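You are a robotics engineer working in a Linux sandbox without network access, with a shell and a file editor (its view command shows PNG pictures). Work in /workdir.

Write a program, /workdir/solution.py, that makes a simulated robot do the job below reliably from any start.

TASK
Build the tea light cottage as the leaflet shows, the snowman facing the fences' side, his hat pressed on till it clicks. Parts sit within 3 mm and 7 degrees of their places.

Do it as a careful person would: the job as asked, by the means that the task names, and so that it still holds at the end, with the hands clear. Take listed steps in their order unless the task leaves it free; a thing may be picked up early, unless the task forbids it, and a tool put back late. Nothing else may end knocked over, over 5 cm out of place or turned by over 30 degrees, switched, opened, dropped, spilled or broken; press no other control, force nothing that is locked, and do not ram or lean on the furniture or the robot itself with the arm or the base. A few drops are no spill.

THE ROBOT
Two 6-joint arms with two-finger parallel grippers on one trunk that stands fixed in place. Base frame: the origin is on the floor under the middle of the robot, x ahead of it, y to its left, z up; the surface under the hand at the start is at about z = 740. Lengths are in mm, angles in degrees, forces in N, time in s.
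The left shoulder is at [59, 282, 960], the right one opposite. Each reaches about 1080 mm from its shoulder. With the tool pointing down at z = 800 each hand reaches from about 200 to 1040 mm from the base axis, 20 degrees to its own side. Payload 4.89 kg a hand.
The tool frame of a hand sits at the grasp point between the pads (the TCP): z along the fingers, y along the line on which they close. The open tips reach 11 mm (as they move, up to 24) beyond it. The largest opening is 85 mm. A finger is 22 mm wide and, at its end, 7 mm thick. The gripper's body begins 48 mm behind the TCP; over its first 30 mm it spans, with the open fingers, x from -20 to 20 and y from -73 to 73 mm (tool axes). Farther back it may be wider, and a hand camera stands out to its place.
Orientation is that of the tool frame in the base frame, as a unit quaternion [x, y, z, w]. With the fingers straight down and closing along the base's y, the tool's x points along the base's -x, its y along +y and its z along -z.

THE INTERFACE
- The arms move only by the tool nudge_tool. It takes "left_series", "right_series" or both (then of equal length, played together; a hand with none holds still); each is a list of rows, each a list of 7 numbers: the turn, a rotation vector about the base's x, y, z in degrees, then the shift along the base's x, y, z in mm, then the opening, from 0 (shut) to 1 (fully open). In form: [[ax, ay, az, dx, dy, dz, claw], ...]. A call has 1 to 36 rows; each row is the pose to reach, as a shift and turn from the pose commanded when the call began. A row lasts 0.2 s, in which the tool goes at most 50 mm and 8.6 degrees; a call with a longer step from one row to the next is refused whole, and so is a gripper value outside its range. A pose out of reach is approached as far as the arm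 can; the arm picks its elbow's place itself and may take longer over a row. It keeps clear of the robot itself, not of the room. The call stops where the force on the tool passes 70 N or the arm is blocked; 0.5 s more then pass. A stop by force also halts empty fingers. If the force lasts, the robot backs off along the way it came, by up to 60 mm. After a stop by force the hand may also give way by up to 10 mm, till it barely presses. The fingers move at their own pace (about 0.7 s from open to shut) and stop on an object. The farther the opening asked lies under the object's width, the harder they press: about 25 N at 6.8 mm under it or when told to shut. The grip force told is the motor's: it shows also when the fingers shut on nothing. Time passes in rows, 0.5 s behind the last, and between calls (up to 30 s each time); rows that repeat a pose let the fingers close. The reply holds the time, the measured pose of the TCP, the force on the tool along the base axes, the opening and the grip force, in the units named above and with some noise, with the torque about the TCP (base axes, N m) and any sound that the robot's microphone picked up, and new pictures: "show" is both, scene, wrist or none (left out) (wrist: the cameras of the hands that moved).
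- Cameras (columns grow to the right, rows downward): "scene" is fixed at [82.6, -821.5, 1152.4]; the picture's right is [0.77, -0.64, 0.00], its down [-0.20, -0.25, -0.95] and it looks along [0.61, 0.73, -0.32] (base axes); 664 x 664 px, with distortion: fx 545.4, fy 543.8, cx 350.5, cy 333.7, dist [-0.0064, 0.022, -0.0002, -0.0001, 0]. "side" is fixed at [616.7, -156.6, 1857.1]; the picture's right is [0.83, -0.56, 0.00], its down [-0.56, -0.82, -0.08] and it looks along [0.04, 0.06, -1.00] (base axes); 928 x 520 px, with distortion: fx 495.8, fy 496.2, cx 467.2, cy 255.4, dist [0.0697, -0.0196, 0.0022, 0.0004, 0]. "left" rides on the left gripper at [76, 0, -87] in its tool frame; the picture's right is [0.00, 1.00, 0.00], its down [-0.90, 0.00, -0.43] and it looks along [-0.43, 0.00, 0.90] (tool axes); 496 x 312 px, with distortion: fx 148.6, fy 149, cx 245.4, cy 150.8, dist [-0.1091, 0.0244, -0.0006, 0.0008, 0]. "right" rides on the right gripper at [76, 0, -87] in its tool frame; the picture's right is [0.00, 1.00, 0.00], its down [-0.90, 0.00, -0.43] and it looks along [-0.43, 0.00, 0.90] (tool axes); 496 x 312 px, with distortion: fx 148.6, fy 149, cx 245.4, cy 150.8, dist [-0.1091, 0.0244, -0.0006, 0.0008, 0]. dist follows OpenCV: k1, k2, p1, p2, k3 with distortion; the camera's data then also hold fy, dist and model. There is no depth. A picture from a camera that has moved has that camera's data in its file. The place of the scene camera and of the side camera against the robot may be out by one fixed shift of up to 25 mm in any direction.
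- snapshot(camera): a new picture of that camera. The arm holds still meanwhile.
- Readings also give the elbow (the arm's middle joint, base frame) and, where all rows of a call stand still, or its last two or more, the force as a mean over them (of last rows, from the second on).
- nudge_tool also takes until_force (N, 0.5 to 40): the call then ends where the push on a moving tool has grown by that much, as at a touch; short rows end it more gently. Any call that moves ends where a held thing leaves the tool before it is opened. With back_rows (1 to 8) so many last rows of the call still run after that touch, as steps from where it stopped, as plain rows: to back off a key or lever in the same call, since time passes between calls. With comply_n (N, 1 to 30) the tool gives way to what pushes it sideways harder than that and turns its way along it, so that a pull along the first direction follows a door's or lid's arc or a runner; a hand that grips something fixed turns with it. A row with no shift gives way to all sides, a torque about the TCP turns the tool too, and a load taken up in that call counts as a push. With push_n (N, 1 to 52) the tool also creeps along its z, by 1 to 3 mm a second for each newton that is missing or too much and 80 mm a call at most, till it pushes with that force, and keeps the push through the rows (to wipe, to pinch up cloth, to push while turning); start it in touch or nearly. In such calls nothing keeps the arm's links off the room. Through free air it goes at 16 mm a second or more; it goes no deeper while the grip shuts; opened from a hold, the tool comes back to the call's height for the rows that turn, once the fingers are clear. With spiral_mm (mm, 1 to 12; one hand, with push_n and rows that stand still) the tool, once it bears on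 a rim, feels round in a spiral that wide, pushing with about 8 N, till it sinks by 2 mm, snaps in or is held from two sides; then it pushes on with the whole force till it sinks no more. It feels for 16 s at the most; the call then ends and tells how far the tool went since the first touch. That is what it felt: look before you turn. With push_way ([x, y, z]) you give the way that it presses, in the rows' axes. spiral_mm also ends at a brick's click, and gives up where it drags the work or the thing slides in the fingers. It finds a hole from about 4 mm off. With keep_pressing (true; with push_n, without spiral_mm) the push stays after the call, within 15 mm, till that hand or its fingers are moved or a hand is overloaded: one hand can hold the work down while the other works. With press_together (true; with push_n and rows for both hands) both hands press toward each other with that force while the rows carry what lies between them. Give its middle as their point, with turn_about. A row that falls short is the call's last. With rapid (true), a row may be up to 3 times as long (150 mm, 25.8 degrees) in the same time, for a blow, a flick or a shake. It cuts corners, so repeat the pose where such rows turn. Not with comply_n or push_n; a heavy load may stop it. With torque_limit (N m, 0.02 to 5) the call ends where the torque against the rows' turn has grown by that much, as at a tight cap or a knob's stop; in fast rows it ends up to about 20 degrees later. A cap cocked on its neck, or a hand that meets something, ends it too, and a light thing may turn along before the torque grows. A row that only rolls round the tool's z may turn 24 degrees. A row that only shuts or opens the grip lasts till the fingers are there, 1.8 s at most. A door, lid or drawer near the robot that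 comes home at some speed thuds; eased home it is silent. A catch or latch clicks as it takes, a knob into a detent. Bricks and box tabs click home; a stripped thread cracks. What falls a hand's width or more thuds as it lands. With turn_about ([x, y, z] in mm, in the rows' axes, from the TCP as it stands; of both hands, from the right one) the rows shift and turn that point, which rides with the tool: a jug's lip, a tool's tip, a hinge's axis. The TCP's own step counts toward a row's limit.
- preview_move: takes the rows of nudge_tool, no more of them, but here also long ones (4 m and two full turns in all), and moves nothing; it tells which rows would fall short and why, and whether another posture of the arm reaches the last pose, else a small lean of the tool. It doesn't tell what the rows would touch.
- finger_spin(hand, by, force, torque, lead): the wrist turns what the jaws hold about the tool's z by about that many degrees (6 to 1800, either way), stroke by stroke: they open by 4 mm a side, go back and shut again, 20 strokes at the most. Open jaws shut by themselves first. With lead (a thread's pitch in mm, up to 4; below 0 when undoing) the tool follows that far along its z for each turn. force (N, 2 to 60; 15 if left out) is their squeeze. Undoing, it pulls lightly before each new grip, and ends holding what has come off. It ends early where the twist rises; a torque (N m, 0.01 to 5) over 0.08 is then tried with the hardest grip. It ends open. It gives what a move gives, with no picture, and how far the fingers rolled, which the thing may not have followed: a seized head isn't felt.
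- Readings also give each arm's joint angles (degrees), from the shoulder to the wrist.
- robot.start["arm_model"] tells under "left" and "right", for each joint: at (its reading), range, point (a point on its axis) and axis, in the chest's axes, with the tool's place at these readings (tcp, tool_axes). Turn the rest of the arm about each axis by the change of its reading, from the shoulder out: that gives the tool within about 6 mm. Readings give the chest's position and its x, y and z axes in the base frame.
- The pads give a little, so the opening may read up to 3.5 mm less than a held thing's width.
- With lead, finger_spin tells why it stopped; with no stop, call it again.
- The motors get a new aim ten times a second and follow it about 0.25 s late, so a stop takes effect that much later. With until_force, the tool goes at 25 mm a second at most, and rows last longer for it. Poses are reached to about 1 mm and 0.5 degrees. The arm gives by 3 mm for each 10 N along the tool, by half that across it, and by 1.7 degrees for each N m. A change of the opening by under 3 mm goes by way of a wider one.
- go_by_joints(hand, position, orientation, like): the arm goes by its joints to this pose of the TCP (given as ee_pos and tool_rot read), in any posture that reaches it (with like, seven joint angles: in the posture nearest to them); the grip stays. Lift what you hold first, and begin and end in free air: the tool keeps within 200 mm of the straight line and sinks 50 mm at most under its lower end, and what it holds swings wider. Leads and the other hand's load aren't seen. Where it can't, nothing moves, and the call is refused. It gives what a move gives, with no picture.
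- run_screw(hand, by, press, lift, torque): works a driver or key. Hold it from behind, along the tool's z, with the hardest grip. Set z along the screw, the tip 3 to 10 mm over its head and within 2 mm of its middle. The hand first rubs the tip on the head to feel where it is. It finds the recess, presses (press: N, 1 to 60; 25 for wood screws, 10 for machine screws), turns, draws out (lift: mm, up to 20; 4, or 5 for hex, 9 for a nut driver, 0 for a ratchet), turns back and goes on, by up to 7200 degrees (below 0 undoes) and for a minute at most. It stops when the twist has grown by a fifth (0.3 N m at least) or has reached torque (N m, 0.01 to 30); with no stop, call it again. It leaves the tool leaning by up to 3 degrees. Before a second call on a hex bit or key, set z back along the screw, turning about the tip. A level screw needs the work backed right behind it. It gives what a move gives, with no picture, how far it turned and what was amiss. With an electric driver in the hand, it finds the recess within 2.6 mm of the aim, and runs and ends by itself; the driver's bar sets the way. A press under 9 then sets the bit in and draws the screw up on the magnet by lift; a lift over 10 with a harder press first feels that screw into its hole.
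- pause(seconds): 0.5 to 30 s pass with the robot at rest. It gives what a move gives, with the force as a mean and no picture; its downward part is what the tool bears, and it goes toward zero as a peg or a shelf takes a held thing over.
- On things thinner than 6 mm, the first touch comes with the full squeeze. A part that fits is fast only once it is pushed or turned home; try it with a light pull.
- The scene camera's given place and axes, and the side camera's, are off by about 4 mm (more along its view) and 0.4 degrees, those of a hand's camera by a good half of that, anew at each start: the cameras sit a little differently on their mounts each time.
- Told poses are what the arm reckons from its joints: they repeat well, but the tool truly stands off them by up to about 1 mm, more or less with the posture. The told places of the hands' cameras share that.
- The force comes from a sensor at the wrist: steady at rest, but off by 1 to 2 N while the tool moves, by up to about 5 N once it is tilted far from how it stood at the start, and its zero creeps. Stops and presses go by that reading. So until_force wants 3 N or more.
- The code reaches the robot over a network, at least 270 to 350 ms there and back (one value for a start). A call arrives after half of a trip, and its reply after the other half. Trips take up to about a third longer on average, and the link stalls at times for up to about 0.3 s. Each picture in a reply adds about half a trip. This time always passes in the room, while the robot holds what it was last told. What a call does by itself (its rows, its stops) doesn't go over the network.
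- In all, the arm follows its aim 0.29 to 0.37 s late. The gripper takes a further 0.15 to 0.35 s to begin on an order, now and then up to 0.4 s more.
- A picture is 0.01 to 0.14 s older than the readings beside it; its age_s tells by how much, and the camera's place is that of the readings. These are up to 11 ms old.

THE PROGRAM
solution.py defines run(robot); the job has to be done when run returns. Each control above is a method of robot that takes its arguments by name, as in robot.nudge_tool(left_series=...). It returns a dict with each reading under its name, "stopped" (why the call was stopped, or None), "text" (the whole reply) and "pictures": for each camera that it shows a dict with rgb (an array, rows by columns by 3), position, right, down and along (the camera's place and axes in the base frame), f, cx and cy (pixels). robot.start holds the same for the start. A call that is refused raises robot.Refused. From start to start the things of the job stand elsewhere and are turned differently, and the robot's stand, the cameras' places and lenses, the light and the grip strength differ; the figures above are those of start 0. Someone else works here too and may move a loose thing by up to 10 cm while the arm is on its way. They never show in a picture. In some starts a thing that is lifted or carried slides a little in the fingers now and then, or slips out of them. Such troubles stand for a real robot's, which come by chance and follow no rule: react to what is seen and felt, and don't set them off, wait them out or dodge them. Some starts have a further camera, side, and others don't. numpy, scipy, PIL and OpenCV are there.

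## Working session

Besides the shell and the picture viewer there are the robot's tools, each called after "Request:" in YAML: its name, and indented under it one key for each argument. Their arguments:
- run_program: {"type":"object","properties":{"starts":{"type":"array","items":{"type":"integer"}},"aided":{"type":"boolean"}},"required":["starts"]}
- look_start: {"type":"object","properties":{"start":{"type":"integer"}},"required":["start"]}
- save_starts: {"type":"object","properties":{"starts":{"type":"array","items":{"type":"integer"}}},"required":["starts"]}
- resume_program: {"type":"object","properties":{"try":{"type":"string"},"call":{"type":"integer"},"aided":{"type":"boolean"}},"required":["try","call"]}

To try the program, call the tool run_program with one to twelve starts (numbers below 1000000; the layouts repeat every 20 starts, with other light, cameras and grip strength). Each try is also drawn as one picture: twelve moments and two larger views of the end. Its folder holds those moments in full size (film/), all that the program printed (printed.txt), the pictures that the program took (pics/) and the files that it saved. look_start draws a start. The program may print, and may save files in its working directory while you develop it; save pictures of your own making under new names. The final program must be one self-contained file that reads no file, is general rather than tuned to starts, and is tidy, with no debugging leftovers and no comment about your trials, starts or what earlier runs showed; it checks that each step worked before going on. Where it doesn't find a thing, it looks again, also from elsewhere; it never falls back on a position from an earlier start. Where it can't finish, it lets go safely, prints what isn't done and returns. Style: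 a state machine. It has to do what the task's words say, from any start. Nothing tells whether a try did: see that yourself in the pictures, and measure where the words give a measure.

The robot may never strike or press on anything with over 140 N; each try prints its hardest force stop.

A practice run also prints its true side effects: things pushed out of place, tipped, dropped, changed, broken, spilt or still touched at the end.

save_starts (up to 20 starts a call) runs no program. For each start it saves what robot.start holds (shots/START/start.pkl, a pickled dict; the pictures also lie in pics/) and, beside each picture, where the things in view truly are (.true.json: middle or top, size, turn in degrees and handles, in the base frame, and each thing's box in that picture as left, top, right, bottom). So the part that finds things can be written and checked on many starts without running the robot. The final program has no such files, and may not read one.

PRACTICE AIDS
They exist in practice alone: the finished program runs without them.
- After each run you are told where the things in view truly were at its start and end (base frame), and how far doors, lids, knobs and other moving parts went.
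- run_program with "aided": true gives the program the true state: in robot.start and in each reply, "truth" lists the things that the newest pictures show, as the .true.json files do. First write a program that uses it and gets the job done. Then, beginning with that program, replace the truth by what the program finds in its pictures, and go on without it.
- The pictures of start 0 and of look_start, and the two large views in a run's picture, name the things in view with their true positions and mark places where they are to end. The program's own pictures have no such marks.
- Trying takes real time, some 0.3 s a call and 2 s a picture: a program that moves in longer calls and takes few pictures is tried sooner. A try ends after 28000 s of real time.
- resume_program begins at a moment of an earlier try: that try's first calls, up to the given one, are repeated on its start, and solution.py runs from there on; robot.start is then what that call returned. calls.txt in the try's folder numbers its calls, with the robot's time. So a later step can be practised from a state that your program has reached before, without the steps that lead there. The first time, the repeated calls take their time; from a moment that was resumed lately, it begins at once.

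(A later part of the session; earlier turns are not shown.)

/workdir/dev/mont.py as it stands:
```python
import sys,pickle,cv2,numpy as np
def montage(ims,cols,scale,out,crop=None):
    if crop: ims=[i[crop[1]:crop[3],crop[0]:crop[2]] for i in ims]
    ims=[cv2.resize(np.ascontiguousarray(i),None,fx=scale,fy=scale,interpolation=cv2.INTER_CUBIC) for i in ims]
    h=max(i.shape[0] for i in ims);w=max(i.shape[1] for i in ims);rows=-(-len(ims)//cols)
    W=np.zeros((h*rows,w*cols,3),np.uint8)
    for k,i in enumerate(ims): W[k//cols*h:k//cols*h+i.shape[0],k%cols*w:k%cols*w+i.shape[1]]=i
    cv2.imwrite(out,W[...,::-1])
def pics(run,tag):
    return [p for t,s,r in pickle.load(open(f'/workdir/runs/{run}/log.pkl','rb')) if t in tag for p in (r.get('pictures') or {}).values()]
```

```bash
cd /workdir; cat src/a_geometry.py src/b_models.py
```

```text
"""Builds the tea light cottage of the leaflet with two arms and their hand cameras.

Every thing is modelled as a union of convex pieces. The models are found and fitted in the
pictures, and they serve to plan grips and paths that touch nothing else. A state machine takes
each part through finding, picking, aligning, seating and checking. Units: mm, degrees, N.
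"""
import copy
import functools
import itertools
from dataclasses import dataclass, field

import cv2
import numpy as np
from numpy.linalg import inv, norm
from scipy.spatial import ConvexHull
from scipy.spatial.transform import Rotation

# ------------------------------------------------------------------------------------- poses

X, Y, Z = np.eye(3)


def pose(position=(0, 0, 0), axes=np.eye(3)):
    matrix = np.eye(4)
    matrix[:3, :3] = axes
    matrix[:3, 3] = position
    return matrix


def shift(x=0.0, y=0.0, z=0.0):
    return pose((x, y, z))


def turn(axis, degrees=1.0):
    return pose(axes=Rotation.from_rotvec(np.multiply(axis, degrees), degrees=True).as_matrix())


def about(point, motion):
    return pose(point) @ motion @ pose(np.negative(point))


def apply(matrix, points):
    return np.asarray(points) @ matrix[:3, :3].T + matrix[:3, 3]


def rotation_vector(matrix):
    return Rotation.from_matrix(matrix[:3, :3]).as_rotvec(degrees=True)


def twist(values):
    """The pose for three shifts and a rotation vector."""
    return pose(values[:3]) @ turn(values[3:])


def heading(matrix):
    return np.degrees(np.arctan2(matrix[1, 0], matrix[0, 0]))


def lean(matrix):
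    return np.degrees(np.arccos(np.clip(matrix[2, 2], -1, 1)))


def unit(vectors):
    return vectors / (norm(vectors, axis=-1, keepdims=True) + 1e-12)


# ------------------------------------------------------------------------------------ solids

def box(x, y, z):
    """Corners of a box; each extent is a pair of limits or a half size."""
    limits = [(-span, span) if np.isscalar(span) else span for span in (x, y, z)]
    return np.array(list(itertools.product(*limits)), float)


def plate(outline, half_thickness):
    return np.array([(x, y, z) for x, z in outline for y in (-half_thickness, half_thickness)])


def lathe(profile, sides=20):
    angles = np.arange(sides) * 2 * np.pi / sides
    swell = 2 / (1 + np.cos(np.pi / sides))
    return np.array([(r * swell * np.cos(a), r * swell * np.sin(a), z)
                     for r, z in profile for a in angles])


def mirrored(outline):
    return [(sign * x, z) for x, z in outline for sign in (-1, 1)]


class Shape:
    """A union of convex pieces, each given as (corners, colour) or (corners, colour, top's)."""

    def __init__(self, pieces):
        planes, colours, edges, edge_faces, triangles, triangle_faces = [], [], [], [], [], []
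        self.pieces = []
        for corners, *names in pieces:
            hull = ConvexHull(corners)
            faces, face_of = np.unique(hull.equations.round(5) + 0.0, axis=0, return_inverse=True)
            face_of = face_of.ravel() + len(planes)
            for k, j in zip(*np.nonzero(face_of[:, None] < face_of[hull.neighbors])):
                edges.append(corners[np.delete(hull.simplices[k], j)])
                edge_faces.append((face_of[k], face_of[hull.neighbors[k, j]]))
            self.pieces.append(np.arange(len(faces)) + len(planes))
            planes.extend(faces)
            colours.extend(COLOUR_NAMES.index(names[-1 if face[2] > 0.7 else 0]) for face in faces)
            triangles.extend(corners[hull.simplices])
            triangle_faces.extend(face_of)
        self.normals, self.offsets = np.array(planes)[:, :3], np.array(planes)[:, 3]
        self.colours = np.array(colours)
        self.edges, self.edge_faces = np.array(edges), np.array(edge_faces)
        self.creased = self.normals[self.edge_faces].prod(1).sum(1) < 0.85
        self.triangles, self.triangle_faces = np.array(triangles), np.array(triangle_faces)
        self.hubs = np.array([(piece[0].min(0) + piece[0].max(0)) / 2 for piece in pieces])
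        self.spans = np.array([norm(piece[0] - hub, axis=1).max()
                               for piece, hub in zip(pieces, self.hubs)])
        corners = np.vstack([piece[0] for piece in pieces])
        self.corners = corners[ConvexHull(corners).vertices]
        self.middle = (corners.min(0) + corners.max(0)) / 2
        self.radius = norm(corners - self.middle, axis=1).max()

    def cast(self, eye, rays):
        """Per ray from the eye: the inverse range of the first hit (0: none) and its face."""
        nearness, face = np.zeros(len(rays)), np.zeros(len(rays), int)
        gaps = -(self.normals @ eye + self.offsets) + 1e-9
        scaled = self.normals / gaps[:, None]
        for faces, passing in zip(self.pieces, rays_passing(eye, rays, self.hubs, self.spans)):
            index = np.flatnonzero(passing)
            front, back = faces[gaps[faces] < 0], faces[gaps[faces] > 0]
            if len(index) and len(front):
                entries = scaled[front] @ rays[index].T
                entry = entries.min(0)
                hit = entry > np.maximum((scaled[back] @ rays[index].T).max(0), nearness[index])
                nearness[index[hit]] = entry[hit]
                face[index[hit]] = front[entries[:, hit].argmin(0)]
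        return nearness, face

    def distance(self, points):
        """A lower bound on each point's distance from the shape, negative inside it."""
        heights = self.normals @ points.T + self.offsets[:, None]
        return np.min([heights[faces].max(0) for faces in self.pieces], axis=0)

    def skin(self):
        """Points strewn over the outer surface, their faces and the area that each stands for."""
        random = np.random.default_rng(0)
        a, b, c = self.triangles.transpose(1, 0, 2)
        areas = norm(np.cross(b - a, c - a), axis=1) / 2
        odds = areas * RARITY[self.colours[self.triangle_faces]]
        pick = random.choice(len(areas), 4000, p=odds / odds.sum())
        points = (random.dirichlet((1, 1, 1), len(pick))[..., None] * self.triangles[pick]).sum(1)
        faces = self.triangle_faces[pick]
        outer = self.distance(points + 0.02 * self.normals[faces]) > 0
        return points[outer], faces[outer], (odds.sum() * areas / odds)[pick][outer] / len(pick)

    def frame(self):
        """Points along all the edges, for tests of clearance."""
        points = np.vstack([np.linspace(a, b, int(norm(b - a) / 5) + 2) for a, b in self.edges])
        points = points[self.distance(points) > -0.3]
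        return points[np.unique((points / 2.5).round(), axis=0, return_index=True)[1]]


def rays_passing(eye, rays, hubs, spans):
    """For each ball, which of the unit rays pass through it."""
    ways = hubs - eye
    tangents = (ways ** 2).sum(1) - spans ** 2
    return ways @ rays.T > np.where(tangents > 0, np.sqrt(np.abs(tangents)), -1e9)[:, None]


@dataclass(eq=False)
class Body:
    name: str
    shape: Shape
    pose: np.ndarray

    @property
    def middle(self):
        return apply(self.pose, self.shape.middle)

    @property
    def corners(self):
        return apply(self.pose, self.shape.corners)

    def at(self, new_pose):
        return Body(self.name, self.shape, new_pose)


def trace(bodies, eye, rays):
    """Per ray: inverse range, index of the body hit (-1: none), colour class and shaded colour."""
    nearness, owner = np.zeros(len(rays)), np.full(len(rays), -1)
    colour, upness = np.zeros(len(rays), int), np.ones(len(rays))
    passes = rays_passing(eye, rays, np.array([body.middle for body in bodies]),
                          np.array([body.shape.radius for body in bodies]))
    for k, (body, passing) in enumerate(zip(bodies, passes)):
        index = np.flatnonzero(passing)
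        if len(index):
            near, face = body.shape.cast(apply(inv(body.pose), eye), rays[index] @ body.pose[:3, :3])
            hit = near > nearness[index]
            index, face = index[hit], face[hit]
            nearness[index], owner[index], colour[index] = near[hit], k, body.shape.colours[face]
            upness[index] = body.shape.normals[face] @ body.pose[2, :3]
    return nearness, owner, colour, ALBEDO[colour] * np.maximum(0.63 + 0.37 * upness, 0.45)[:, None]


# ------------------------------------------------------------------------------------ models

# Colours as a camera shows a level face, with the table's own colour as the unit.
COLOURS = {
    'table': (1.0, 1.0, 1.0), 'snow': (1.07, 1.09, 1.13), 'white': (1.13, 1.11, 1.08),
    'cream': (1.13, 1.09, 1.01), 'wood': (0.7, 0.57, 0.42), 'peg': (1.05, 0.9, 0.71),
    'brown': (0.52, 0.39, 0.28), 'hole': (0.24, 0.2, 0.15), 'red': (0.78, 0.23, 0.23),
    'green': (0.35, 0.5, 0.36), 'black': (0.26, 0.26, 0.26), 'brass': (0.92, 0.77, 0.42),
    'flame': (1.2, 0.95, 0.55), 'carrot': (1.15, 0.68, 0.42), 'plaid': (0.78, 0.73, 0.72),
    'paper': (1.2, 1.17, 1.12), 'pink': (0.96, 0.72, 0.7), 'hand': (0.24, 0.24, 0.24)}
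COLOUR_NAMES = list(COLOURS)
ALBEDO = np.array(list(COLOURS.values()))
RARITY = np.array([{'hole': 12, 'brass': 4, 'flame': 4, 'carrot': 8, 'peg': 2, 'pink': 4}.get(name, 1)
                   for name in COLOURS])

PLINTH, TRAY = 20.0, 16.0  # their thickness
SOCKET = 10.0  # how deep a peg or tab sits in them
HOUSE_Y, POST_X, POST_Y = 22.0, 45.0, 40.0
SNOWMAN_XY, FIR_XY, FENCE_XY = (95.0, -18.0), (100.0, 45.0), (88.0, -70.0)


def plinth_pieces():
    arc = [(125.7 + 9 * np.cos(a), 76.7 + 9 * np.sin(a)) for a in np.linspace(0, np.pi / 2, 5)]
    slab = [(sx * x, sy * y, z) for x, y in arc for sx, sy, z in box(1, 1, (-PLINTH, 0))]
    holes = [(*SNOWMAN_XY, 5.5, 5.5)]
    for side in (-1, 1):
        holes += [(side * POST_X, HOUSE_Y + end * POST_Y, 5.5, 5.5) for end in (-1, 1)]
        holes += [(side * FIR_XY[0], FIR_XY[1], 8.5, 4.5), (side * FENCE_XY[0], FENCE_XY[1], 15.5, 3.5)]
    ring = lathe([(20, 0), (23, 0), (20, 5), (23, 5)], 16).reshape(4, 16, 3) + (0, HOUSE_Y, 0)
    return ([(np.array(slab), 'wood', 'snow')]
            + [(box(dx, dy, (-1, 0.05)) + (x, y, 0), 'hole') for x, y, dx, dy in holes]
            + [(ring[:, [k - 1, k]].reshape(-1, 3), 'brass') for k in range(16)])


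def tray_pieces(half_length, half_width):
    return [(box(half_length, half_width, (-TRAY, 0)), 'wood')]


def leaflet_pieces():
    """The leaflet leans back along +x on its stand; its boldest pictures help to find it."""
    pictures = [((-174, -67), (18, 87), 'plaid'), ((-5, 70), (25, 65), 'brown'),
                ((168, 200), (125, 167), 'pink'), ((88, 121), (105, 167), 'pink')]
    return [(plate([(3.5, 6), (153.5, 266), (220, 0), (8, 0)], 210), 'paper')] + [
        (apply(turn(Y, 30), box((-0.3, 1), y, z)), colour) for y, z, colour in pictures]


def post_pieces():
    body = (10, 86)
    return [(box(5, 5, (0, 10)), 'peg'), (box((-10, 4.5), (-10, 4.5), body), 'white'),
            (box((4.5, 10), (-10, -3.4), body), 'white'), (box((-10, -3.4), (4.5, 10), body), 'white'),
            (box((3.4, 10), (3.4, 10), body), 'white')]


def panel(half_width, height, opening, sill, lintel):
    """A board with an opening in its middle."""
    return [box((-half_width, -opening), 3, (0, height)), box((opening, half_width), 3, (0, height)),
            box(opening, 3, (0, sill)), box(opening, 3, (lintel, height))]


def mullions(opening, sill, lintel):
    return [box(1.2, 3, (sill, lintel)), box(opening, 3, 1.2) + (0, 0, (sill + lintel) / 2)]


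def wall_pieces():
    return [(piece, 'red') for piece in panel(34, 78, 14, 23, 57) + mullions(14, 23, 57)]


def gable_pieces(door):
    peak = plate(mirrored([(39, 89)]) + [(0, 122)], 3)
    pieces = panel(39, 89, 13, 8, 55.6) if door else panel(39, 89, 14, 44, 80) + mullions(14, 44, 80)
    return [(piece, 'red') for piece in pieces + [peak]]


def fence_pieces():
    picket = plate(mirrored([(5, 11), (5, 39)]) + [(0, 45)], 3)
    pieces = [box(15, 3, (0, 11)), box(33, 3, (11, 18)), box(33, 3, (28, 34))]
    return [(piece, 'brown') for piece in pieces + [picket + (14 * k, 0, 0) for k in range(-2, 3)]]


def fir_pieces():
    tiers = [[(8, 0), (8, 10)], [(11, 10), (11, 19.5)], [(26, 19.5), (15.2, 46.5)],
             [(20.8, 46.5), (9.7, 71)], [(13.7, 71), (0.1, 101)]]
    return [(plate(mirrored(tier), 4), 'green') for tier in tiers]


def snowman_pieces():
    """The snowman faces along -y."""
    coal = lathe([(0.8, -1.3), (1.5, 0), (0.8, 1.3)], 6)
    nose = apply(turn(X, 90), lathe([(2.0, 10.5), (0.4, 18.5)], 8)) + (0, 0, 46)
    spots = [(-4.2, -10.6, 50), (4.2, -10.6, 50), (0, -15.8, 26), (0, -15.8, 19)]
    return [(box(5, 5, (0, 10)), 'peg'), (lathe([(11, 10), (16, 15), (16, 31), (10, 37)]), 'white'),
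            (lathe([(11, 37), (12, 38), (12, 39.5), (11, 40.5)]), 'red'),
            (lathe([(10, 40), (11.5, 42), (11.5, 52), (8, 55)]), 'white'),
            (lathe([(3, 55), (3, 61), (2, 62.5)], 10), 'peg'), (nose, 'carrot')
            ] + [(coal + spot, 'black') for spot in spots]


def roof_pieces():
    """The ridge runs along y; the origin lies where the two undersides meet."""
    slabs = [plate([(0, 0), (side * 68.5, -57.5), (side * 71.7, -53.7), (side * 3.2, 3.8)], 62)
             for side in (-1, 1)]
    return [(slab, 'white', 'plaid') for slab in slabs] + [
        (box(7, 62, (1, 16.5)), 'white'), (box(4, 4, (16, 29)), 'peg'),
        (plate([(0, 0), (-19, -16), (19, -16)], 35), 'wood')]


def chimney_pieces():
    return [(box(10, 10, (0, 24)), 'red'), (box(12, 12, (24, 29)), 'white'),
            (box(4.4, 4.4, (-0.05, 29.05)), 'hole')]


def light_pieces():
    return [(lathe([(19, 0), (19, 16)], 24), 'cream'),
            (lathe([(2, 16), (4, 22), (3.5, 26), (0.5, 34)], 8), 'flame')]


def hat_pieces():
    return [(lathe([(14, 0), (14, 2.3)]), 'black'), (lathe([(9, 2), (9, 19)]), 'black')]


def fingertip(opening):
    """How far the fingertips reach beyond the TCP."""
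    return np.sqrt(57.15 ** 2 - (opening / 2 - 4.9) ** 2) - 32.5


@functools.lru_cache(maxsize=None)
def hand_shape(opening):
    """The gripper with its camera and the wrist's end, in the tool frame."""
    inner, tip = opening / 2, fingertip(opening)
    closure = np.radians(46) * (1 - opening / 85)
    knuckle = (inner + 25.5, tip - 50.5)
    crank = (30.6 + 31.7 * np.cos(closure - 0.12), -83.5 + 31.7 * np.sin(closure - 0.12))

    def link(half_width, radius, *joints):
        rim = lathe([(radius, -half_width), (radius, half_width)], 8)[:, [2, 0, 1]]
        return np.vstack([rim + (0, *joint) for joint in joints])

    finger = [box(11, (inner, inner + 6.6), (tip - 37.5, tip)),
              np.vstack([box(7.5, (inner + 6, inner + 13), (tip - 42, tip - 12)),
                         box(7.5, (inner + 6, inner + 8.5), (tip - 12, tip - 4))]),
              link(13.5, 6.5, (inner + 7.5, tip - 44), knuckle), link(15, 7, knuckle, crank),
              link(19.5, 6.5, (inner + 7.5, tip - 44), (13.2, -77.5)), link(12, 8, crank, (30.6, -83.5))]
    body = [np.vstack([box(14, 21, (-66, -65)), box(31, 43, (-100, -82)), box(37.5, 38, (-140, -110))]),
            lathe([(40, -200), (40, -130)], 10), box((-54, -28), 18, (-135, -77))]
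    camera = [box((66, 102), 22, (-122, -79)), box((30, 80), 10, (-150, -110))]
    pieces = finger + [piece * (1, -1, 1) for piece in finger] + body + camera
    return Shape([(piece, 'hand') for piece in pieces])


@dataclass(eq=False)
class Kind:
    """A sort of thing: its shape, how it can stand and how it can be held."""
    name: str
    shape: Shape
    symmetry: int = 1  # how many turns about z leave it the same
    lookalikes: int = 1  # how many turns about z leave it nearly the same
    slotted: bool = False  # stands in a tray's slot and not on its own foot
    pinches: tuple = ()


@dataclass
class Pinch:
    """Where pads can hold a part: the point between them, their directions about z, the width."""
    point: tuple
    headings: tuple
    width: float
    depths: tuple  # how far the fingertips may reach beyond the point, the best first
    cost: float = 0.0


ROUND = tuple(range(0, 180, 15))
KINDS = {kind.name: kind for kind in (
    Kind('plinth', Shape(plinth_pieces()), lookalikes=2),
    Kind('large tray', Shape(tray_pieces(140, 135)), 2, 4),
    Kind('small tray', Shape(tray_pieces(125, 125)), 4),
    Kind('leaflet', Shape(leaflet_pieces())),
    Kind('roof', Shape(roof_pieces()), 2),
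    Kind('door gable', Shape(gable_pieces(door=True)), 2, slotted=True),
    Kind('window gable', Shape(gable_pieces(door=False)), 2, slotted=True),
    Kind('side wall', Shape(wall_pieces()), 2, slotted=True),
    Kind('fir', Shape(fir_pieces()), 2, slotted=True),
    Kind('post', Shape(post_pieces()), 1, 4, slotted=True),
    Kind('fence', Shape(fence_pieces()), 2, slotted=True),
    Kind('chimney', Shape(chimney_pieces()), 4),
    Kind('tea light', Shape(light_pieces()), 24),
    Kind('snowman', Shape(snowman_pieces()), 1, 18),
    Kind('hat', Shape(hat_pieces()), 24))}
TABLE = Shape([(box(1500, 1500, (-30, 0)), 'table')])
```

```bash
cd /workdir; cat src/c_vision.py src/d_search.py
```

```text
# ---------------------------------------------------------------------------------- pictures

GAMMA = 2.2


@functools.lru_cache(maxsize=None)
def pixel_rays(lens, width, height):
    """The unit ray of each pixel in the camera's axes."""
    fx, fy, cx, cy, *distortion = lens
    pixels = np.mgrid[:height, :width][::-1].reshape(2, -1, 1).transpose(1, 2, 0).astype(float)
    flat = cv2.undistortPointsIter(pixels, np.array([[fx, 0, cx], [0, fy, cy], [0, 0, 1]]),
                                   np.array(distortion), None, None, (3, 40, 1e-6))
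    return unit(np.dstack([flat.reshape(height, width, 2), np.ones((height, width))])).astype('f4')


def sample(image, pixels, method=cv2.INTER_LINEAR):
    """The image's values at pixel positions of any array shape."""
    flat = pixels.reshape(-1, 2).astype('f4')
    padded = np.resize(flat, (len(flat) // 1024 + 1, 1024, 2))
    values = cv2.remap(image, padded, None, method, borderMode=cv2.BORDER_REPLICATE)
    return values.reshape(-1, *image.shape[2:])[:len(flat)].reshape(pixels.shape[:-1] + image.shape[2:])


@dataclass(eq=False)
class Camera:
    """What is learnt about a hand camera: the error of its mount, and its colour cast."""
    mount: np.ndarray = field(default_factory=pose)
    white: np.ndarray = field(default_factory=lambda: np.full(3, 170.0))


class View:
    """One picture with its camera's place and the hand that stands in it."""

    def __init__(self, picture, camera, hand):
        self.camera, self.hand = camera, hand
        self.told = pose(picture['position'], Rotation.from_matrix(
            np.transpose([picture['right'], picture['down'], picture['along']])).as_matrix())
        self.lens = (picture['f'], picture.get('fy', picture['f']), picture['cx'], picture['cy'],
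                     *picture.get('dist', np.zeros(5)))
        self.rgb = np.asarray(picture['rgb'])
        self.size = np.array(self.rgb.shape[1::-1])

    @property
    def pose(self):
        return self.told @ self.camera.mount

    @property
    def eye(self):
        return self.pose[:3, 3]

    def image(self):
        return cv2.GaussianBlur((self.rgb / self.camera.white).astype('f4'), (0, 0), 0.6)

    def light(self):
        """The picture in linear light, where blur leaves an edge in its place."""
        return cv2.GaussianBlur((self.rgb / self.camera.white).astype('f4') ** GAMMA, (0, 0), 0.6)

    def project(self, points):
        return self.project_local(*np.moveaxis(apply(inv(self.pose), points), -1, 0))

    def project_local(self, x, y, z):
        fx, fy, cx, cy, k1, k2, p1, p2, k3 = map(float, self.lens)
        depth = np.maximum(z, 1e-2)
        x, y = np.clip(x / depth, -3, 3), np.clip(y / depth, -3, 3)
        r2 = x * x + y * y
        gain = 1 + r2 * (k1 + r2 * (k2 + r2 * k3)) + 2 * (p1 * y + p2 * x)
        return np.stack([fx * (x * gain + p2 * r2) + cx, fy * (y * gain + p1 * r2) + cy], -1)

    def rays(self, pixels):
        return unit(sample(pixel_rays(self.lens, *self.size), pixels) @ self.pose[:3, :3].T)

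    def exposed(self, colours):
        return np.minimum(colours, 255 / self.camera.white)

    def holds(self, pixels, margin=0):
        return ((pixels >= margin) & (pixels <= self.size - 1 - margin)).all(-1)


class Outline:
    """Points on the edges of some bodies that a view should show, with the colour step at each."""

    def __init__(self, bodies, view, scene):
        self.view = view
        eye, segments = view.eye, []
        for body in bodies:
            shape = body.shape
            facing = (shape.normals @ apply(inv(body.pose), eye) + shape.offsets > 0)[shape.edge_faces]
            shown = facing.any(1) & (shape.creased | ~facing.all(1))
            segments.append(apply(body.pose, shape.edges[shown]))
        starts, ends = np.vstack(segments).transpose(1, 0, 2)
        lengths = norm(view.project(ends) - view.project(starts), axis=1).clip(1e-3, 400)
        counts = np.ceil(lengths ** 0.8 / 1.5).astype(int)
        edge = np.repeat(np.arange(len(counts)), counts)
        along = (np.arange(len(edge)) - (counts.cumsum() - counts)[edge] + 0.5) / counts[edge]
        ways = (ends - starts)[edge]
        points = starts[edge] + along[:, None] * ways
        pixels = view.project(points)
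        across = unit(view.project(points + 0.1 * unit(ways)) - pixels)[:, ::-1] * (1, -1)
        inside = view.holds(pixels, 4)
        points, pixels, across, edge = points[inside], pixels[inside], across[inside], edge[inside]
        probes = [unit(points - eye), view.rays(pixels - 0.6 * across), view.rays(pixels + 0.6 * across)]
        nearness, owner, _, colour = (
            np.split(values, 3) for values in trace([view.hand, *bodies, *scene], eye, np.vstack(probes)))
        self.step = view.exposed(colour[2]) - view.exposed(colour[1])
        jump = np.abs(nearness[2] - nearness[1]) > 0.06 * np.maximum(nearness[1], nearness[2])
        keep = (nearness[0] * (norm(points - eye, axis=1) - 0.6) < 1) & (owner[1] != 0) & (owner[2] != 0)
        keep &= (norm(self.step, axis=1) > 0.05) | jump
        self.points, self.across, self.step = points[keep], across[keep], self.step[keep]
        self.share = np.minimum(lengths / counts / 1.5, 1)[edge][keep]

    def responses(self, pixels, offsets):
        """How strongly the picture steps in the expected way, at offsets across each edge."""
        spots = np.r_[offsets[:2] - 1, offsets] + 0.5
        profile = sample(self.view.light, pixels[:, None] + spots[:, None] * self.across[:, None],
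                         cv2.INTER_CUBIC)
        level = np.maximum(profile.mean(1, keepdims=True), 0.03)
        slope = (profile[:, 2:] - profile[:, :-2]) / (GAMMA * level ** (1 - 1 / GAMMA))
        size = norm(self.step, axis=1, keepdims=True)
        trust = size ** 2 / (size ** 2 + 0.25 ** 2)
        return trust * (slope * unit(self.step)[:, None]).sum(2) + (1 - trust) * norm(slope, axis=2)

    def match(self, pixels, reach):
        """The offset of the likeliest edge within reach of each pixel, and its strength."""
        offsets = np.arange(-np.ceil(reach) - 0.5, np.ceil(reach) + 0.6, 0.5)
        response = self.responses(pixels, offsets)
        left, middle, right = response[:, :-2], response[:, 1:-1], response[:, 2:]
        peaks = np.where((middle > left) & (middle >= right), np.maximum(middle, 0), 0)
        best = (np.sqrt(peaks) * np.exp(-(offsets[1:-1] / reach) ** 2)).argmax(1)
        left, middle, right, strength = (values[np.arange(len(best)), best]
                                         for values in (left, middle, right, peaks))
        fraction = 0.25 * (right - left) / np.maximum(2 * middle - left - right, 1e-6)
        return offsets[1:-1][best] + fraction.clip(-0.25, 0.25), strength

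    def jacobian(self, points, frame):
        """How far each edge moves across itself, per mm and degree of a motion in the frame."""
        base = self.view.project(points)
        gradient = np.stack([((self.view.project(points + 0.01 * axis) - base) * self.across).sum(1)
                             for axis in frame[:3, :3].T], 1) / 0.01
        return np.hstack([gradient, np.radians(np.cross(apply(inv(frame), points), gradient))])


def fit(bodies, views, scene, spread, frame=None, reaches=(4, 2.5, 1.5), mount_spread=None):
    """Moves the bodies, as one, so that their edges fall on those in the views.

    spread is the prior's deviation for three shifts and three turns in the frame. With
    mount_spread the error of the camera's mount is fitted too. Returns the motion's covariance.
    """
    frame = pose(bodies[0].middle) if frame is None else frame
    scene = [body for body in scene if body not in bodies]
    prior = 1 / np.maximum(np.r_[spread, mount_spread or np.zeros(6)], 1e-4) ** 2
    state, camera = np.zeros(12), views[0].camera
    first_poses, first_mount = [body.pose for body in bodies], camera.mount
    motion = np.eye(4)
    for reach in reaches:
        outlines = [Outline(bodies, view, scene) for view in views]
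        outlines = [(outline, apply(inv(motion), outline.points)) for outline in outlines]
        for _ in range(3):
            rows, misses, weights = [np.zeros((0, 12))], [[]], [[]]
            for outline, first_points in outlines:
                points = apply(motion, first_points)
                miss, strength = outline.match(outline.view.project(points), reach)
                rows.append(np.hstack([outline.jacobian(points, frame),
                                       -outline.jacobian(points, outline.view.pose)]))
                misses.append(miss)
                weights.append(outline.share * strength ** 2 / (strength ** 2 + 0.06 ** 2) / 0.6 ** 2)
            rows, misses, weights = np.vstack(rows), np.concatenate(misses), np.concatenate(weights)
            change = np.zeros(12)
            for scale in (0.6, 0.4, 0.3, 0.3):
                robust = weights / (1 + ((misses - rows @ change) / (scale * reach)) ** 2)
                information = rows.T * robust @ rows + np.diag(prior)
                change = np.linalg.solve(information, rows.T * robust @ misses - prior * state)
            state += change
            motion = frame @ twist(state[:6]) @ inv(frame)
            for body, first_pose in zip(bodies, first_poses):
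                body.pose = motion @ first_pose
            if mount_spread:
                camera.mount = first_mount @ twist(state[6:])
    return inv(information)[:6, :6]


def traits(image):
    """Brightness contrast and hue, in which shadows count for little."""
    red, green, blue = np.moveaxis(np.log(image + 0.2), 2, 0)
    brightness = (red + green + blue) / 3
    return np.dstack([brightness - 0.8 * cv2.GaussianBlur(brightness, (0, 0), 3.5),
                      1.2 * (red - green), 1.2 * (green - blue)])


@dataclass
class Merit:
    """How much better the views are explained with a body than without it."""
    gain: float  # the fall of the squared error
    agreement: float  # the correlation of what it adds with what was unexplained
    energy: float  # the square sum of what it adds, small where it is hardly in view


def merit(body, views, scene):
    scene = [other for other in scene if other is not body]
    product = signal = unexplained = 0.0
    for view in views:
        pixels = view.project(body.corners)
        low = np.maximum(pixels.min(0) - 8, 0).astype(int)
        high = np.minimum(pixels.max(0) + 9, view.size).astype(int)
        if (high - low).min() < 12:
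            continue
        fine = 2 if np.prod(high - low) < 9000 else 1
        columns, rows = ((np.arange(a * fine, b * fine) + 0.5) / fine - 0.5 for a, b in zip(low, high))
        rays = view.rays(np.dstack(np.meshgrid(columns, rows)).reshape(-1, 2))
        near, owner, _, behind = trace([view.hand, *scene], view.eye, rays)
        own_near, _, _, own = trace([body], view.eye, rays)
        covered = own_near > near

        def shrunk(values):
            image = values.reshape(len(rows), len(columns), -1).astype('f4')
            return cv2.resize(image, tuple(high - low), interpolation=cv2.INTER_AREA)

        def blurred(colours):
            return view.exposed(cv2.GaussianBlur(shrunk(colours ** GAMMA), (0, 0), 0.9) ** (1 / GAMMA))

        around = np.ones((5, 5))
        counted = cv2.dilate(shrunk(covered), around) > 0
        counted &= cv2.dilate(shrunk((owner == 0) & ~covered), around) == 0
        without = traits(blurred(behind))
        added = (traits(blurred(np.where(covered[:, None], own, behind))) - without)[counted]
        rest = (traits(view.image[low[1]:high[1], low[0]:high[0]]) - without)[counted]
        product += (added * rest).sum()
        signal += (added ** 2).sum()
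        unexplained += (rest ** 2).sum()
    return Merit(2 * product - signal, product / np.sqrt(signal * unexplained + 1e-9), signal)


# ------------------------------------------------------------------------------------ search

def hue(colours):
    return np.diff(colours, axis=-1) / (colours.sum(-1, keepdims=True) + 0.2)


def table_white(views):
    """The table's colour in a camera; where it is overexposed, the dark hand tells the level."""
    colours = np.vstack([view.rgb[:150:3, 100:-100:3].reshape(-1, 3) for view in views]).astype(float)
    bright = colours.mean(1) > 0.7 * np.percentile(colours.mean(1), 80)
    white = np.median(colours[bright & (np.ptp(colours, axis=1) < 0.22 * colours.max(1))], axis=0)
    hand = np.median([view.rgb[-25:, 230:270] for view in views])
    return np.maximum(white, 5 * hand) if white.max() > 250 else white


def table_area(views, height):
    """The outline of the light table top, as the half planes that bound it."""
    x, y = np.mgrid[200:1150:10, -900:900:10]
    points = np.dstack([x, y, np.full(x.shape, height)])
    votes = np.zeros(x.shape)
    for view in views:
        pixels = view.project(points)
        colours = sample(view.image, pixels)
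        plain = (norm(hue(colours), axis=2) < 0.02) & (colours.mean(2) > 0.7)
        votes += np.where(plain, 1, -1) * (view.holds(pixels) & (pixels[..., 1] < view.size[1] / 2))
    _, labels = cv2.connectedComponents(cv2.erode((votes > 0).astype('u1'), np.ones((3, 3))))
    sizes = np.bincount(labels.ravel()) * (np.arange(labels.max() + 1) > 0)
    return ConvexHull(points[(sizes > 0.2 * sizes.max())[labels], :2]).equations - (0, 0, 10)


def within(area, points):
    return (points[..., :2] @ area[:, :2].T + area[:, 2] < 0).all(-1)


class Evidence:
    """For each pixel of a view, how well each colour explains what the known things don't."""

    def __init__(self, view, scene, area):
        self.view, self.maps, self.likeness = view, {}, {}
        self.rays = pixel_rays(view.lens, *view.size).reshape(-1, 3) @ view.pose[:3, :3].T
        self.nearness, owner, _, self.expected = trace([view.hand, *scene], view.eye, self.rays)
        ranges = (scene[0].pose[2, 3] - view.eye[2]) / np.minimum(self.rays[:, 2], -1e-3)
        usable = within(area, view.eye + self.rays * ranges[:, None]) & (owner != 0)
        self.usable = cv2.erode(self.grid(usable), np.ones((5, 5)))
        self.hues, self.brightness = hue(view.image), view.image.mean(2)
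        self.explained = None

    def grid(self, values):
        return values.reshape(*self.view.size[::-1], *values.shape[1:]).astype('f4')

    def add(self, body):
        nearness, _, _, colours = trace([body], self.view.eye, self.rays)
        covered = nearness > self.nearness
        if covered.any():
            self.nearness[covered], self.expected[covered] = nearness[covered], colours[covered]
            self.maps, self.explained = {}, None

    def explain(self):
        expected = self.view.exposed(cv2.GaussianBlur(self.grid(self.expected), (0, 0), 1.0))
        hues, brightness = hue(expected).astype('f4'), expected.mean(2).astype('f4')
        ratio = (self.brightness + 0.1) / (brightness + 0.1)
        shade = cv2.medianBlur((100 * ratio.clip(0.6, 1.2)).astype('u1'), 41) / np.float32(100)
        hue_slack, slack = (cv2.morphologyEx(values, cv2.MORPH_GRADIENT, np.ones((3, 3)))
                            for values in (hues, np.log(brightness + 0.1)))
        error = (((self.hues - hues) / (0.011 + 0.7 * hue_slack + 0.1 * np.abs(hues))) ** 2).sum(2)
        error += (np.log(ratio / shade) / (0.08 + 0.7 * slack)) ** 2
        self.explained = np.exp(-error / 2)

    def of(self, colour):
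        if colour not in self.likeness:
            albedo = ALBEDO[colour]
            shade = (self.brightness / albedo.mean()).clip(0.4, 1.3)
            nearest = self.view.exposed(shade[..., None] * albedo).astype('f4')
            slack = 0.008 + 0.3 * norm(hue(albedo)) + 0.004 / (self.brightness[..., None] + 0.05)
            error = (((self.hues - hue(nearest)) / slack) ** 2).sum(2)
            error += ((self.brightness - nearest.mean(2)) / 0.08) ** 2
            self.likeness[colour] = np.exp(-error / 2).astype('f4')
        if self.explained is None:
            self.explain()
        if colour not in self.maps:
            like, explained = self.likeness[colour], self.explained
            self.maps[colour] = self.usable * ((1 - explained) * (1.2 * like - 0.2)
                                               + explained * (0.85 * like - 1))
        return self.maps[colour]

    def support(self, shape, poses, count):
        """The evidence for each pose, summed over so many points of the shape's skin."""
        points, faces, areas = (values[:count] for values in shape.skin)
        totals = np.zeros(len(poses))
        local = (inv(self.view.pose) @ poses).astype('f4')
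        middles = local[:, :3, :3] @ shape.middle + local[:, :3, 3]
        seen = np.flatnonzero(self.view.holds(self.view.project_local(*middles.T), -shape.radius / 2))
        if len(seen):
            axes, origins = local[seen, :3, :3], local[seen, :3, 3:]
            spots = axes @ points.T.astype('f4') + origins
            facing = -(spots * (axes @ shape.normals[faces].T.astype('f4'))).sum(1)
            ranges = np.sqrt((spots ** 2).sum(1))
            pixels = self.view.project_local(*spots.transpose(1, 0, 2))
            column, row = (pixels.clip(0, self.view.size - 1) + 0.5).astype('i4').transpose(2, 0, 1)
            index = row * self.view.size[0] + column
            weights = np.maximum(facing, 0) / ranges ** 3 * self.view.holds(pixels)
            weights *= self.nearness[index] * (ranges - 4) < 1
            for colour in np.unique(shape.colours[faces]):
                own = shape.colours[faces] == colour
                totals[seen] += (self.of(colour).ravel()[index[:, own]] * weights[:, own]) @ areas[own]
        return totals * self.view.lens[0] ** 2 * len(shape.skin[0]) / len(points)


@functools.lru_cache(maxsize=None)
def resting_poses(name):
    """The ways a part can rest on a level surface at z = 0, upright first."""
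    shape = KINDS[name].shape
    hull = ConvexHull(shape.corners)
    centre = np.average(shape.skin[0], 0, shape.skin[2])
    poses = [shift(z=-shape.corners[:, 2].min())]
    for plane, triangle in zip(hull.equations, shape.corners[hull.simplices]):
        weights = np.linalg.solve(np.r_[np.c_[triangle.T, plane[:3]], [[1, 1, 1, 0]]], np.r_[centre, 1])
        if weights[:3].min() > -0.02 and all(other[2, :3] @ plane[:3] > -0.97 for other in poses):
            axes = Rotation.align_vectors([-Z], [plane[:3]])[0].as_matrix()
            poses.append(pose((0, 0, -plane[3]), axes))
    return np.array(poses)


class Search:
    """Finds things in a set of views, given what is known of the scene (the table first)."""

    def __init__(self, views, scene, area):
        self.views, self.scene, self.area = views, list(scene), area
        self.evidence = [Evidence(view, scene, area) for view in views]
        self.random = np.random.default_rng(len(scene))

    def add(self, body):
        self.scene.append(body)
        for evidence in self.evidence:
            evidence.add(body)

    def support(self, shape, poses, count):
        total = sum(evidence.support(shape, poses, count) for evidence in self.evidence)
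        return np.where(within(self.area, poses[:, :3, 3]), total, -1e9)

    def proposals(self, kind, stances, count):
        """Poses that put a point of the skin behind a pixel that speaks for its colour."""
        points, faces, _ = kind.shape.skin
        colours, batches = kind.shape.colours[faces], []
        for colour in np.unique(colours):
            own = points[colours == colour]
            odds = np.array([cv2.blur(evidence.of(colour), (3, 3))[::2, ::2]
                             for evidence in self.evidence]).clip(0).astype(float) ** 2 + 1e-9
            size = int(count * (len(own) / len(points) + 1 / len(set(colours))) / 2)
            which, row, column = np.unravel_index(
                self.random.choice(odds.size, size, p=odds.ravel() / odds.sum()), odds.shape)
            poses = stances[self.random.integers(len(stances), size=size)]
            poses[:, :3, :3] = Rotation.from_rotvec(
                np.outer(self.random.uniform(-np.pi, np.pi, size), Z)).as_matrix() @ poses[:, :3, :3]
            spots = (poses[:, :3, :3] @ self.random.choice(own, size)[..., None])[..., 0] + poses[:, :3, 3]
            for k, view in enumerate(self.views):
                rays = view.rays(2.0 * np.c_[column, row][which == k])
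                ranges = (spots[which == k, 2] - view.eye[2]) / np.minimum(rays[:, 2], -1e-3)
                poses[which == k, :3, 3] += view.eye + rays * ranges[:, None] - spots[which == k]
            batches.append(poses)
        return np.concatenate(batches)

    def climb(self, shape, poses, tilting):
        """Improves each pose by random steps that grow shorter."""
        reach = 3 + shape.radius / 8
        spread = np.array([reach, reach, 3 * tilting, 10 * tilting, 10 * tilting, 14])
        for scale in (1, 0.8, 0.6, 0.45, 0.3, 0.2, 0.12):
            steps = self.random.normal(size=(len(poses), 20, 6)) * spread * scale
            steps[:, 0] = 0
            trials = np.repeat(poses, 20, axis=0)
            middles = trials[:, :3, :3] @ shape.middle + trials[:, :3, 3] + steps.reshape(-1, 6)[:, :3]
            trials[:, :3, :3] = (Rotation.from_rotvec(steps.reshape(-1, 6)[:, 3:], degrees=True).as_matrix()
                                 @ trials[:, :3, :3])
            trials[:, :3, 3] = middles - trials[:, :3, :3] @ shape.middle
            scores = self.support(shape, trials, 300).reshape(-1, 20)
            poses = trials[np.arange(len(poses)) * 20 + scores.argmax(1)]
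        return poses, scores.max(1)

    def best(self, kind, stances, tilting):
        """The body of this kind that explains the views best, with its merit."""
        shape = kind.shape
        poses = self.proposals(kind, stances, 5000)
        poses = poses[np.argsort(-self.support(shape, poses, 60))[:500]]
        poses = distinct(shape, poses, self.support(shape, poses, 300), 16, 3)
        poses, scores = self.climb(shape, poses, False)
        trials = [(placed, False) for placed in distinct(shape, poses, scores, 4, 2)]
        if tilting:
            poses, scores = self.climb(shape, distinct(shape, poses, scores, 8, 3), True)
            trials += [(placed, True) for placed in distinct(shape, poses, scores, 2, 1)]
        results = []
        for placed, free in trials:
            body = Body(kind.name, shape, placed)
            views = best_views(body, self.views, 4)
            fit([body], views, self.scene, (5, 5, 4 * free, 8 * free, 8 * free, 8), reaches=(4, 3, 2))
            results.append((merit(body, self.views, self.scene), 0.9 if free else 1.0, body))
        worth, _, body = max(results, key=lambda result: result[0].gain * result[1])
        return worth, body


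def distinct(shape, poses, scores, count, per_place):
    """The best poses, but only a few of them from any one place."""
    middles = poses[:, :3, :3] @ shape.middle + poses[:, :3, 3]
    chosen = []
    for k in np.argsort(-scores):
        if len(chosen) < count and (norm(middles[chosen] - middles[k], axis=1) < 20).sum() < per_place:
            chosen.append(k)
    return poses[chosen]


def best_views(body, views, count):
    """The views that show the most of a body."""
    points = apply(body.pose, body.shape.skin[0][:60])

    def shown(view):
        rays = points - view.eye
        free = trace([view.hand], view.eye, unit(rays))[0] * norm(rays, axis=1) < 1
        return (free & view.holds(view.project(points))).mean() / norm(body.middle - view.eye)

    return sorted(views, key=shown, reverse=True)[:count]
```

```bash
cd /workdir; cat dev/lib.py dev/t10.py dev/base.py; cat solution.py
```

```text
import glob,pickle,sys,time,re
import numpy as np
np.set_printoptions(precision=2,suppress=True,linewidth=170)
for f in sorted(glob.glob('/workdir/src/*.py')): exec(compile(open(f).read(),f,'exec'))
from mont import montage
def loadlog(run): return pickle.load(open(f'/workdir/runs/{run}/log.pkl','rb'))
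def toolpose(rep,side): return pose(rep[side+'_ee_pos'],Rotation.from_quat(rep[side+'_tool_rot']).as_matrix())
def logviews(L,tags,cams=None):
    cams=cams or {s:Camera() for s in ('left','right','scene')}; V=[]; last={}
    for t,s,r in L:
        last.update(r); last['pictures']=r.get('pictures'); r=last
        if t in tags:
            for n,p in (r.get('pictures') or {}).items():
                if n in cams:
                    v=View(p,cams[n],Body('hand',hand_shape(int(round(min(r[s+'_width'],85)))),toolpose(r,s))); v.side=n; v.tag=t; V.append(v)
    return V
def overlay(view,bodies,scene=(),scale=4,pad=12,crop=None,gamma=1.0):
    O=Outline(bodies,view,[b for b in scene if b not in bodies]); px=view.project(O.points)
    if crop is None:
        if not len(px): return np.zeros((10,10,3),'uint8')
        lo=np.maximum(px.min(0)-pad,0).astype(int); hi=np.minimum(px.max(0)+pad,view.size).astype(int)
    else: lo,hi=np.array(crop[:2]),np.array(crop[2:])
    im=view.rgb[lo[1]:hi[1],lo[0]:hi[0]]
    if scale>20: scale=scale/max(im.shape[:2])
    im=cv2.resize(np.ascontiguousarray(((im/255.)**gamma*255).astype('uint8')),None,fx=scale,fy=scale,interpolation=cv2.INTER_CUBIC)
    for p in px: cv2.circle(im,tuple(((p-lo+.5)*scale*16-8).round().astype(int)),14,(0,255,255),-1,cv2.LINE_AA,4)
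    return im
def show(ims,cols,out='a'): montage(ims,cols,1,f'/workdir/pics/{out}.png')
SH={'plinth':plinth_pieces(),'post':post_pieces(),'side wall':wall_pieces(),'door':gable_pieces(1),'window':gable_pieces(0),'fence':fence_pieces(),'fir':fir_pieces(),'roof':roof_pieces(),'chimney':chimney_pieces(),'light':light_pieces(),'snowman':snowman_pieces(),'hat':hat_pieces(),'big':tray_pieces(140,135),'small':tray_pieces(125,125),'leaflet':leaflet_pieces(),'table':[(box(1500,1500,(-30,0)),'table')]}
SH={k:Shape(v) for k,v in SH.items()}
def truthbodies(T):
    out=[]
    for t in T:
        k=[n for n in list(SH)[:10] if n in t['name']]
        if not k: continue
        k=k[0]; S=SH[k]; P=shift(*t['centre'])@turn(Z,t['yaw'])@pose(-S.middle)
        if k=='plinth': P[2,3]=740+PLINTH
        out.append(Body(k,S,P)); out[-1].t=t
    return out
def calibrated(s):
    L=loadlog(f'007_start{s}'); B=truthbodies(L[0][2]['truth']); V=logviews(L,['calib','survey'])
    for side in ('left','right'):
        W=[v for v in V if v.side==side]
        W[0].camera.white=table_white([v for v in W if v.tag=='survey'])
        fit(B[:1],W,[],(10,10,0,0,0,5),mount_spread=(3,3,8,.5,.5,.5),reaches=(6,4,2.5,1.5,1.5))
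    return B,V
def ortho(V,P):
    ims=[]
    for v in V:
        px=v.project(P); ok=v.holds(px,3)&(px[...,1]<175)&(abs(px[...,0]-245)<200)
        im=sample(v.image,px); im[~ok]=np.nan; ims.append(im)
    import warnings; warnings.simplefilter('ignore')
    return np.nan_to_num(np.nanmedian(ims,0))

TAB=Body('table',TABLE,shift(600,0,740))

def drawn(view,bodies,scene,scale=1.25): return overlay(view,bodies,scene,scale=scale,crop=(0,0,496,250))
def errs(found,T):
    out=[]
    for t in T:
        c=[b for b in found if b.name.split()[-1] in t['name'] and (b.name in t['name'] or 'gable' not in b.name)]
        if not c: out.append(t['name'][-8:]+' MISSING'); continue
        b=min(c,key=lambda b:norm(b.middle-t['centre'])); d=b.middle-t['centre']; per=360/KINDS[b.name].symmetry
        a=(heading(b.pose)-t['yaw']+per/2)%per-per/2 if per>20 else 0
        if norm(d)>4 or abs(a)>4 or abs(lean(b.pose)-t['tilt'])>4: out.append(f"{b.name} {d.round(1)} yaw{a:.0f} lean{lean(b.pose):.0f}/{t['tilt']}")
    return out
from lib import *
ims=[]
for s in map(int,sys.argv[1:]):
    B,V=calibrated(s); V=[v for v in V if v.tag=='survey']; t0=time.time()
    S=Search(V,[TAB],table_area(V,740)); log=[]
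    for n in ('plinth','large tray','small tray','leaflet'):
        k=KINDS[n]; t=time.time(); w,b=S.best(k,shift(z=740)@resting_poses(n)[:1],False); S.add(b); log.append(f"{n} {w.gain:.0f}/{w.agreement:.2f} {b.pose[:2,3].round()} {heading(b.pose):.0f} t{time.time()-t:.1f}")
    for group in (['roof'],['door gable','window gable','side wall','side wall'],['fir']*2,['post']*4,['fence']*2,['chimney','tea light','snowman','hat']):
        cand={}
        while group:
            t=time.time()
            for n in set(group)-set(cand):
                k=KINDS[n]; up=resting_poses(n)[0]
                cand[n]=S.best(k,np.array([shift(z=746)@up] if k.slotted else [shift(z=740)@up,shift(z=756)@up]),not k.slotted)
            w,b=max(cand.values(),key=lambda c:c[0].gain); S.add(b); group.remove(b.name)
            cand={n:c for n,c in cand.items() if n!=b.name and norm(c[1].middle-b.middle)>b.shape.radius+20}
            log.append(f"{b.name} {w.gain:.1f}/{w.agreement:.2f}"+(f" {b.pose[:3,3].round()} l{lean(b.pose):.0f}" if b.name in('snowman','hat') else '')+f" t{time.time()-t:.1f}")
    print(s,round(time.time()-t0),'; '.join(log)); print('   ERR',errs(S.scene,loadlog(f'007_start{s}')[0][2]['truth']),flush=True)
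    ims+=[drawn(V[i],S.scene[1:],[TAB]) for i in (1,5,7)]
show(ims,3)
import numpy as np, pickle
from scipy.spatial.transform import Rotation as Rot
DOWN=Rot.from_quat([0,1,0,0])
def Rz(a): return Rot.from_euler('z',a,degrees=True)
def Ry(a): return Rot.from_euler('y',a,degrees=True)
def Rx(a): return Rot.from_euler('x',a,degrees=True)
LOG=[]
class Arm:
    def __init__(s, robot, side):
        s.r=robot; s.side=side; s.g=min(1.0,robot.start[side+'_width']/85); s.take(robot.start)
    def take(s,rep):
        s.rep=rep; s.p=np.array(rep[s.side+'_ee_pos'],float); s.R=Rot.from_quat(rep[s.side+'_tool_rot'])
        s.f=np.array(rep[s.side+'_contact_force']); s.w=rep[s.side+'_width']
    def go(s,p=None,R=None,g=None,step=40,hold=1,tag='',**kw):
        p=s.p if p is None else np.array(p,float); R=R or s.R; g=s.g if g is None else g
        rv=(R*s.R.inv()).as_rotvec(degrees=True); d=p-s.p
        n=int(max(1,np.ceil(np.linalg.norm(d)/step),np.ceil(np.linalg.norm(rv)/8)))
        rows=[[*(rv*k/n),*(d*k/n),g] for k in range(1,n+1)]
        rows+=[rows[-1]]*hold
        rep=s.r.nudge_tool(**{s.side+'_series':[[float(x) for x in r] for r in rows]},**kw)
        s.g=g; s.take(rep)
        extra=[l for l in rep['text'].split('\n') if not l.startswith(('left_','right_','chest','time','left joints','right joints'))]
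        print(tag,'t',rep['time'],s.side,s.p,'err',np.round(s.p-p,1),np.round((s.R*R.inv()).as_rotvec(degrees=True),2),'F',s.f,'w',s.w,rep[s.side+'_gripper_force'],rep['stopped'],extra)
        LOG.append((tag,s.side,rep))
        return rep
    def snap(s,cam=None,tag=''):
        rep=s.r.snapshot(camera=cam or s.side); LOG.append((tag,s.side,rep)); return rep
def save(): pickle.dump(LOG,open('log.pkl','wb'))
import numpy as np, cv2, pickle, json
class Cam:
    def __init__(s,p):
        s.pos=np.array(p['position'],float)
        s.R=np.array([p['right'],p['down'],p['along']],float)
        s.K=np.array([[p['f'],0,p['cx']],[0,p['fy'],p['cy']],[0,0,1]])
        s.d=np.array(p['dist'],float); s.rgb=p.get('rgb')
    def proj(s,P):
        P=np.atleast_2d(np.array(P,float)); c=(P-s.pos)@s.R.T
        x=c[:,0]/c[:,2]; y=c[:,1]/c[:,2]; r2=x*x+y*y; k1,k2,p1,p2,k3=s.d
        g=1+k1*r2+k2*r2*r2+k3*r2**3
        xd=x*g+2*p1*x*y+p2*(r2+2*x*x); yd=y*g+p1*(r2+2*y*y)+2*p2*x*y
        return np.stack([s.K[0,0]*xd+s.K[0,2],s.K[1,1]*yd+s.K[1,2]],1)
    def ray(s,uv):
        uv=np.atleast_2d(np.array(uv,float))
        n=cv2.undistortPointsIter(uv.reshape(-1,1,2),s.K,s.d,None,None,(3,50,1e-9)).reshape(-1,2)
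        r=np.c_[n,np.ones(len(n))]@s.R
        return r/np.linalg.norm(r,axis=1)[:,None]
    def onz(s,uv,z):
        r=s.ray(uv); return s.pos+r*((z-s.pos[2])/r[:,2])[:,None]
def tri(obs):
    A=np.zeros((3,3));b=np.zeros(3)
    for c,uv in obs:
        r=c.ray(uv)[0];M=np.eye(3)-np.outer(r,r);A+=M;b+=M@c.pos
    return np.linalg.solve(A,b)
def start(s): return pickle.load(open(f'/workdir/shots/{s}/start.pkl','rb'))
import numpy as np, pickle
from scipy.spatial.transform import Rotation as Rot
DOWN=Rot.from_quat([0,1,0,0])
def Rz(a): return Rot.from_euler('z',a,degrees=True)
def Ry(a): return Rot.from_euler('y',a,degrees=True)
def Rx(a): return Rot.from_euler('x',a,degrees=True)
LOG=[]
class Arm:
    def __init__(s, robot, side):
        s.r=robot; s.side=side; s.g=min(1.0,robot.start[side+'_width']/85); s.take(robot.start)
    def take(s,rep):
        s.rep=rep; s.p=np.array(rep[s.side+'_ee_pos'],float); s.R=Rot.from_quat(rep[s.side+'_tool_rot'])
        s.f=np.array(rep[s.side+'_contact_force']); s.w=rep[s.side+'_width']
    def go(s,p=None,R=None,g=None,step=40,hold=1,tag='',**kw):
        p=s.p if p is None else np.array(p,float); R=R or s.R; g=s.g if g is None else g
        rv=(R*s.R.inv()).as_rotvec(degrees=True); d=p-s.p
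        n=int(max(1,np.ceil(np.linalg.norm(d)/step),np.ceil(np.linalg.norm(rv)/8)))
        rows=[[*(rv*k/n),*(d*k/n),g] for k in range(1,n+1)]
        rows+=[rows[-1]]*hold
        rep=s.r.nudge_tool(**{s.side+'_series':[[float(x) for x in r] for r in rows]},**kw)
        s.g=g; s.take(rep)
        extra=[l for l in rep['text'].split('\n') if not l.startswith(('left_','right_','chest','time','left joints','right joints'))]
        print(tag,'t',rep['time'],s.side,s.p,'err',np.round(s.p-p,1),np.round((s.R*R.inv()).as_rotvec(degrees=True),2),'F',s.f,'w',s.w,rep[s.side+'_gripper_force'],rep['stopped'],extra)
        LOG.append((tag,s.side,rep))
        return rep
    def snap(s,cam=None,tag=''):
        rep=s.r.snapshot(camera=cam or s.side); LOG.append((tag,s.side,rep)); return rep
def save(): pickle.dump(LOG,open('log.pkl','wb'))
def run(robot):
    R=Arm(robot,'right'); L=Arm(robot,'left')
    LOG.append(('start','',robot.start))
    T=robot.start['truth']
    pl=[t for t in T if 'plinth' in t['name']][0]['centre']
    def look(A,x,y,tilt,tag='survey'):
        M=Ry(-tilt)*DOWN
        A.go(np.array([x,y,1030.])-M.apply([76,0,-87]),M,1.0,show='wrist',tag=tag)
    def calib(A):
        A.go([pl[0],pl[1],960],DOWN)
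        for yaw in (0,-120,0,120):
            A.go([pl[0],pl[1],885],Rz(yaw)*DOWN,1.0,tag='calib',**({} if yaw==0 and A.rep['time']>0 and abs(A.p[2]-885)<5 else {'show':'wrist'}))
        A.go([pl[0],pl[1],960],DOWN)
    L.go([450,300,1000])
    for v in ((400,-450,0),(580,-450,0),(720,-450,15),(720,-200,15),(580,-150,0),(400,-150,0)): look(R,*v)
    calib(R)
    if abs(pl[0]-609)<1:
        for k in range(5):
            rep=robot.pause(seconds=1.0); print('pause',rep['right_ee_pos'],rep['right_tool_rot'],rep['right_contact_force'])
        for k in range(6):
            rep=robot.nudge_tool(right_series=[[0,0,0,0,0,0,1]]*2,show='wrist'); print('zero',rep['right_ee_pos'],rep['right_tool_rot']);LOG.append(('zero','right',rep))
        for k in range(10):
            rep=robot.nudge_tool(right_series=[[0,0,0,0.3,0,0,1]]*2); print('x.3',rep['right_ee_pos'],rep['right_tool_rot'])
        for k in range(10):
            rep=robot.nudge_tool(right_series=[[0,0,0,0,0,-3,1]]*2); print('z3',rep['right_ee_pos'],rep['right_tool_rot'])
        for k in range(8):
            rep=robot.nudge_tool(right_series=[[0,0,0,0,30*(-1)**k,0,1]]*2); print('y30',rep['right_ee_pos'],rep['right_tool_rot'])
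        R.take(rep)
    R.go([500,-400,1000])
    for v in ((400,290,0),(580,290,0),(720,200,15),(400,80,0)): look(L,*v)
    calib(L)
    save()
```

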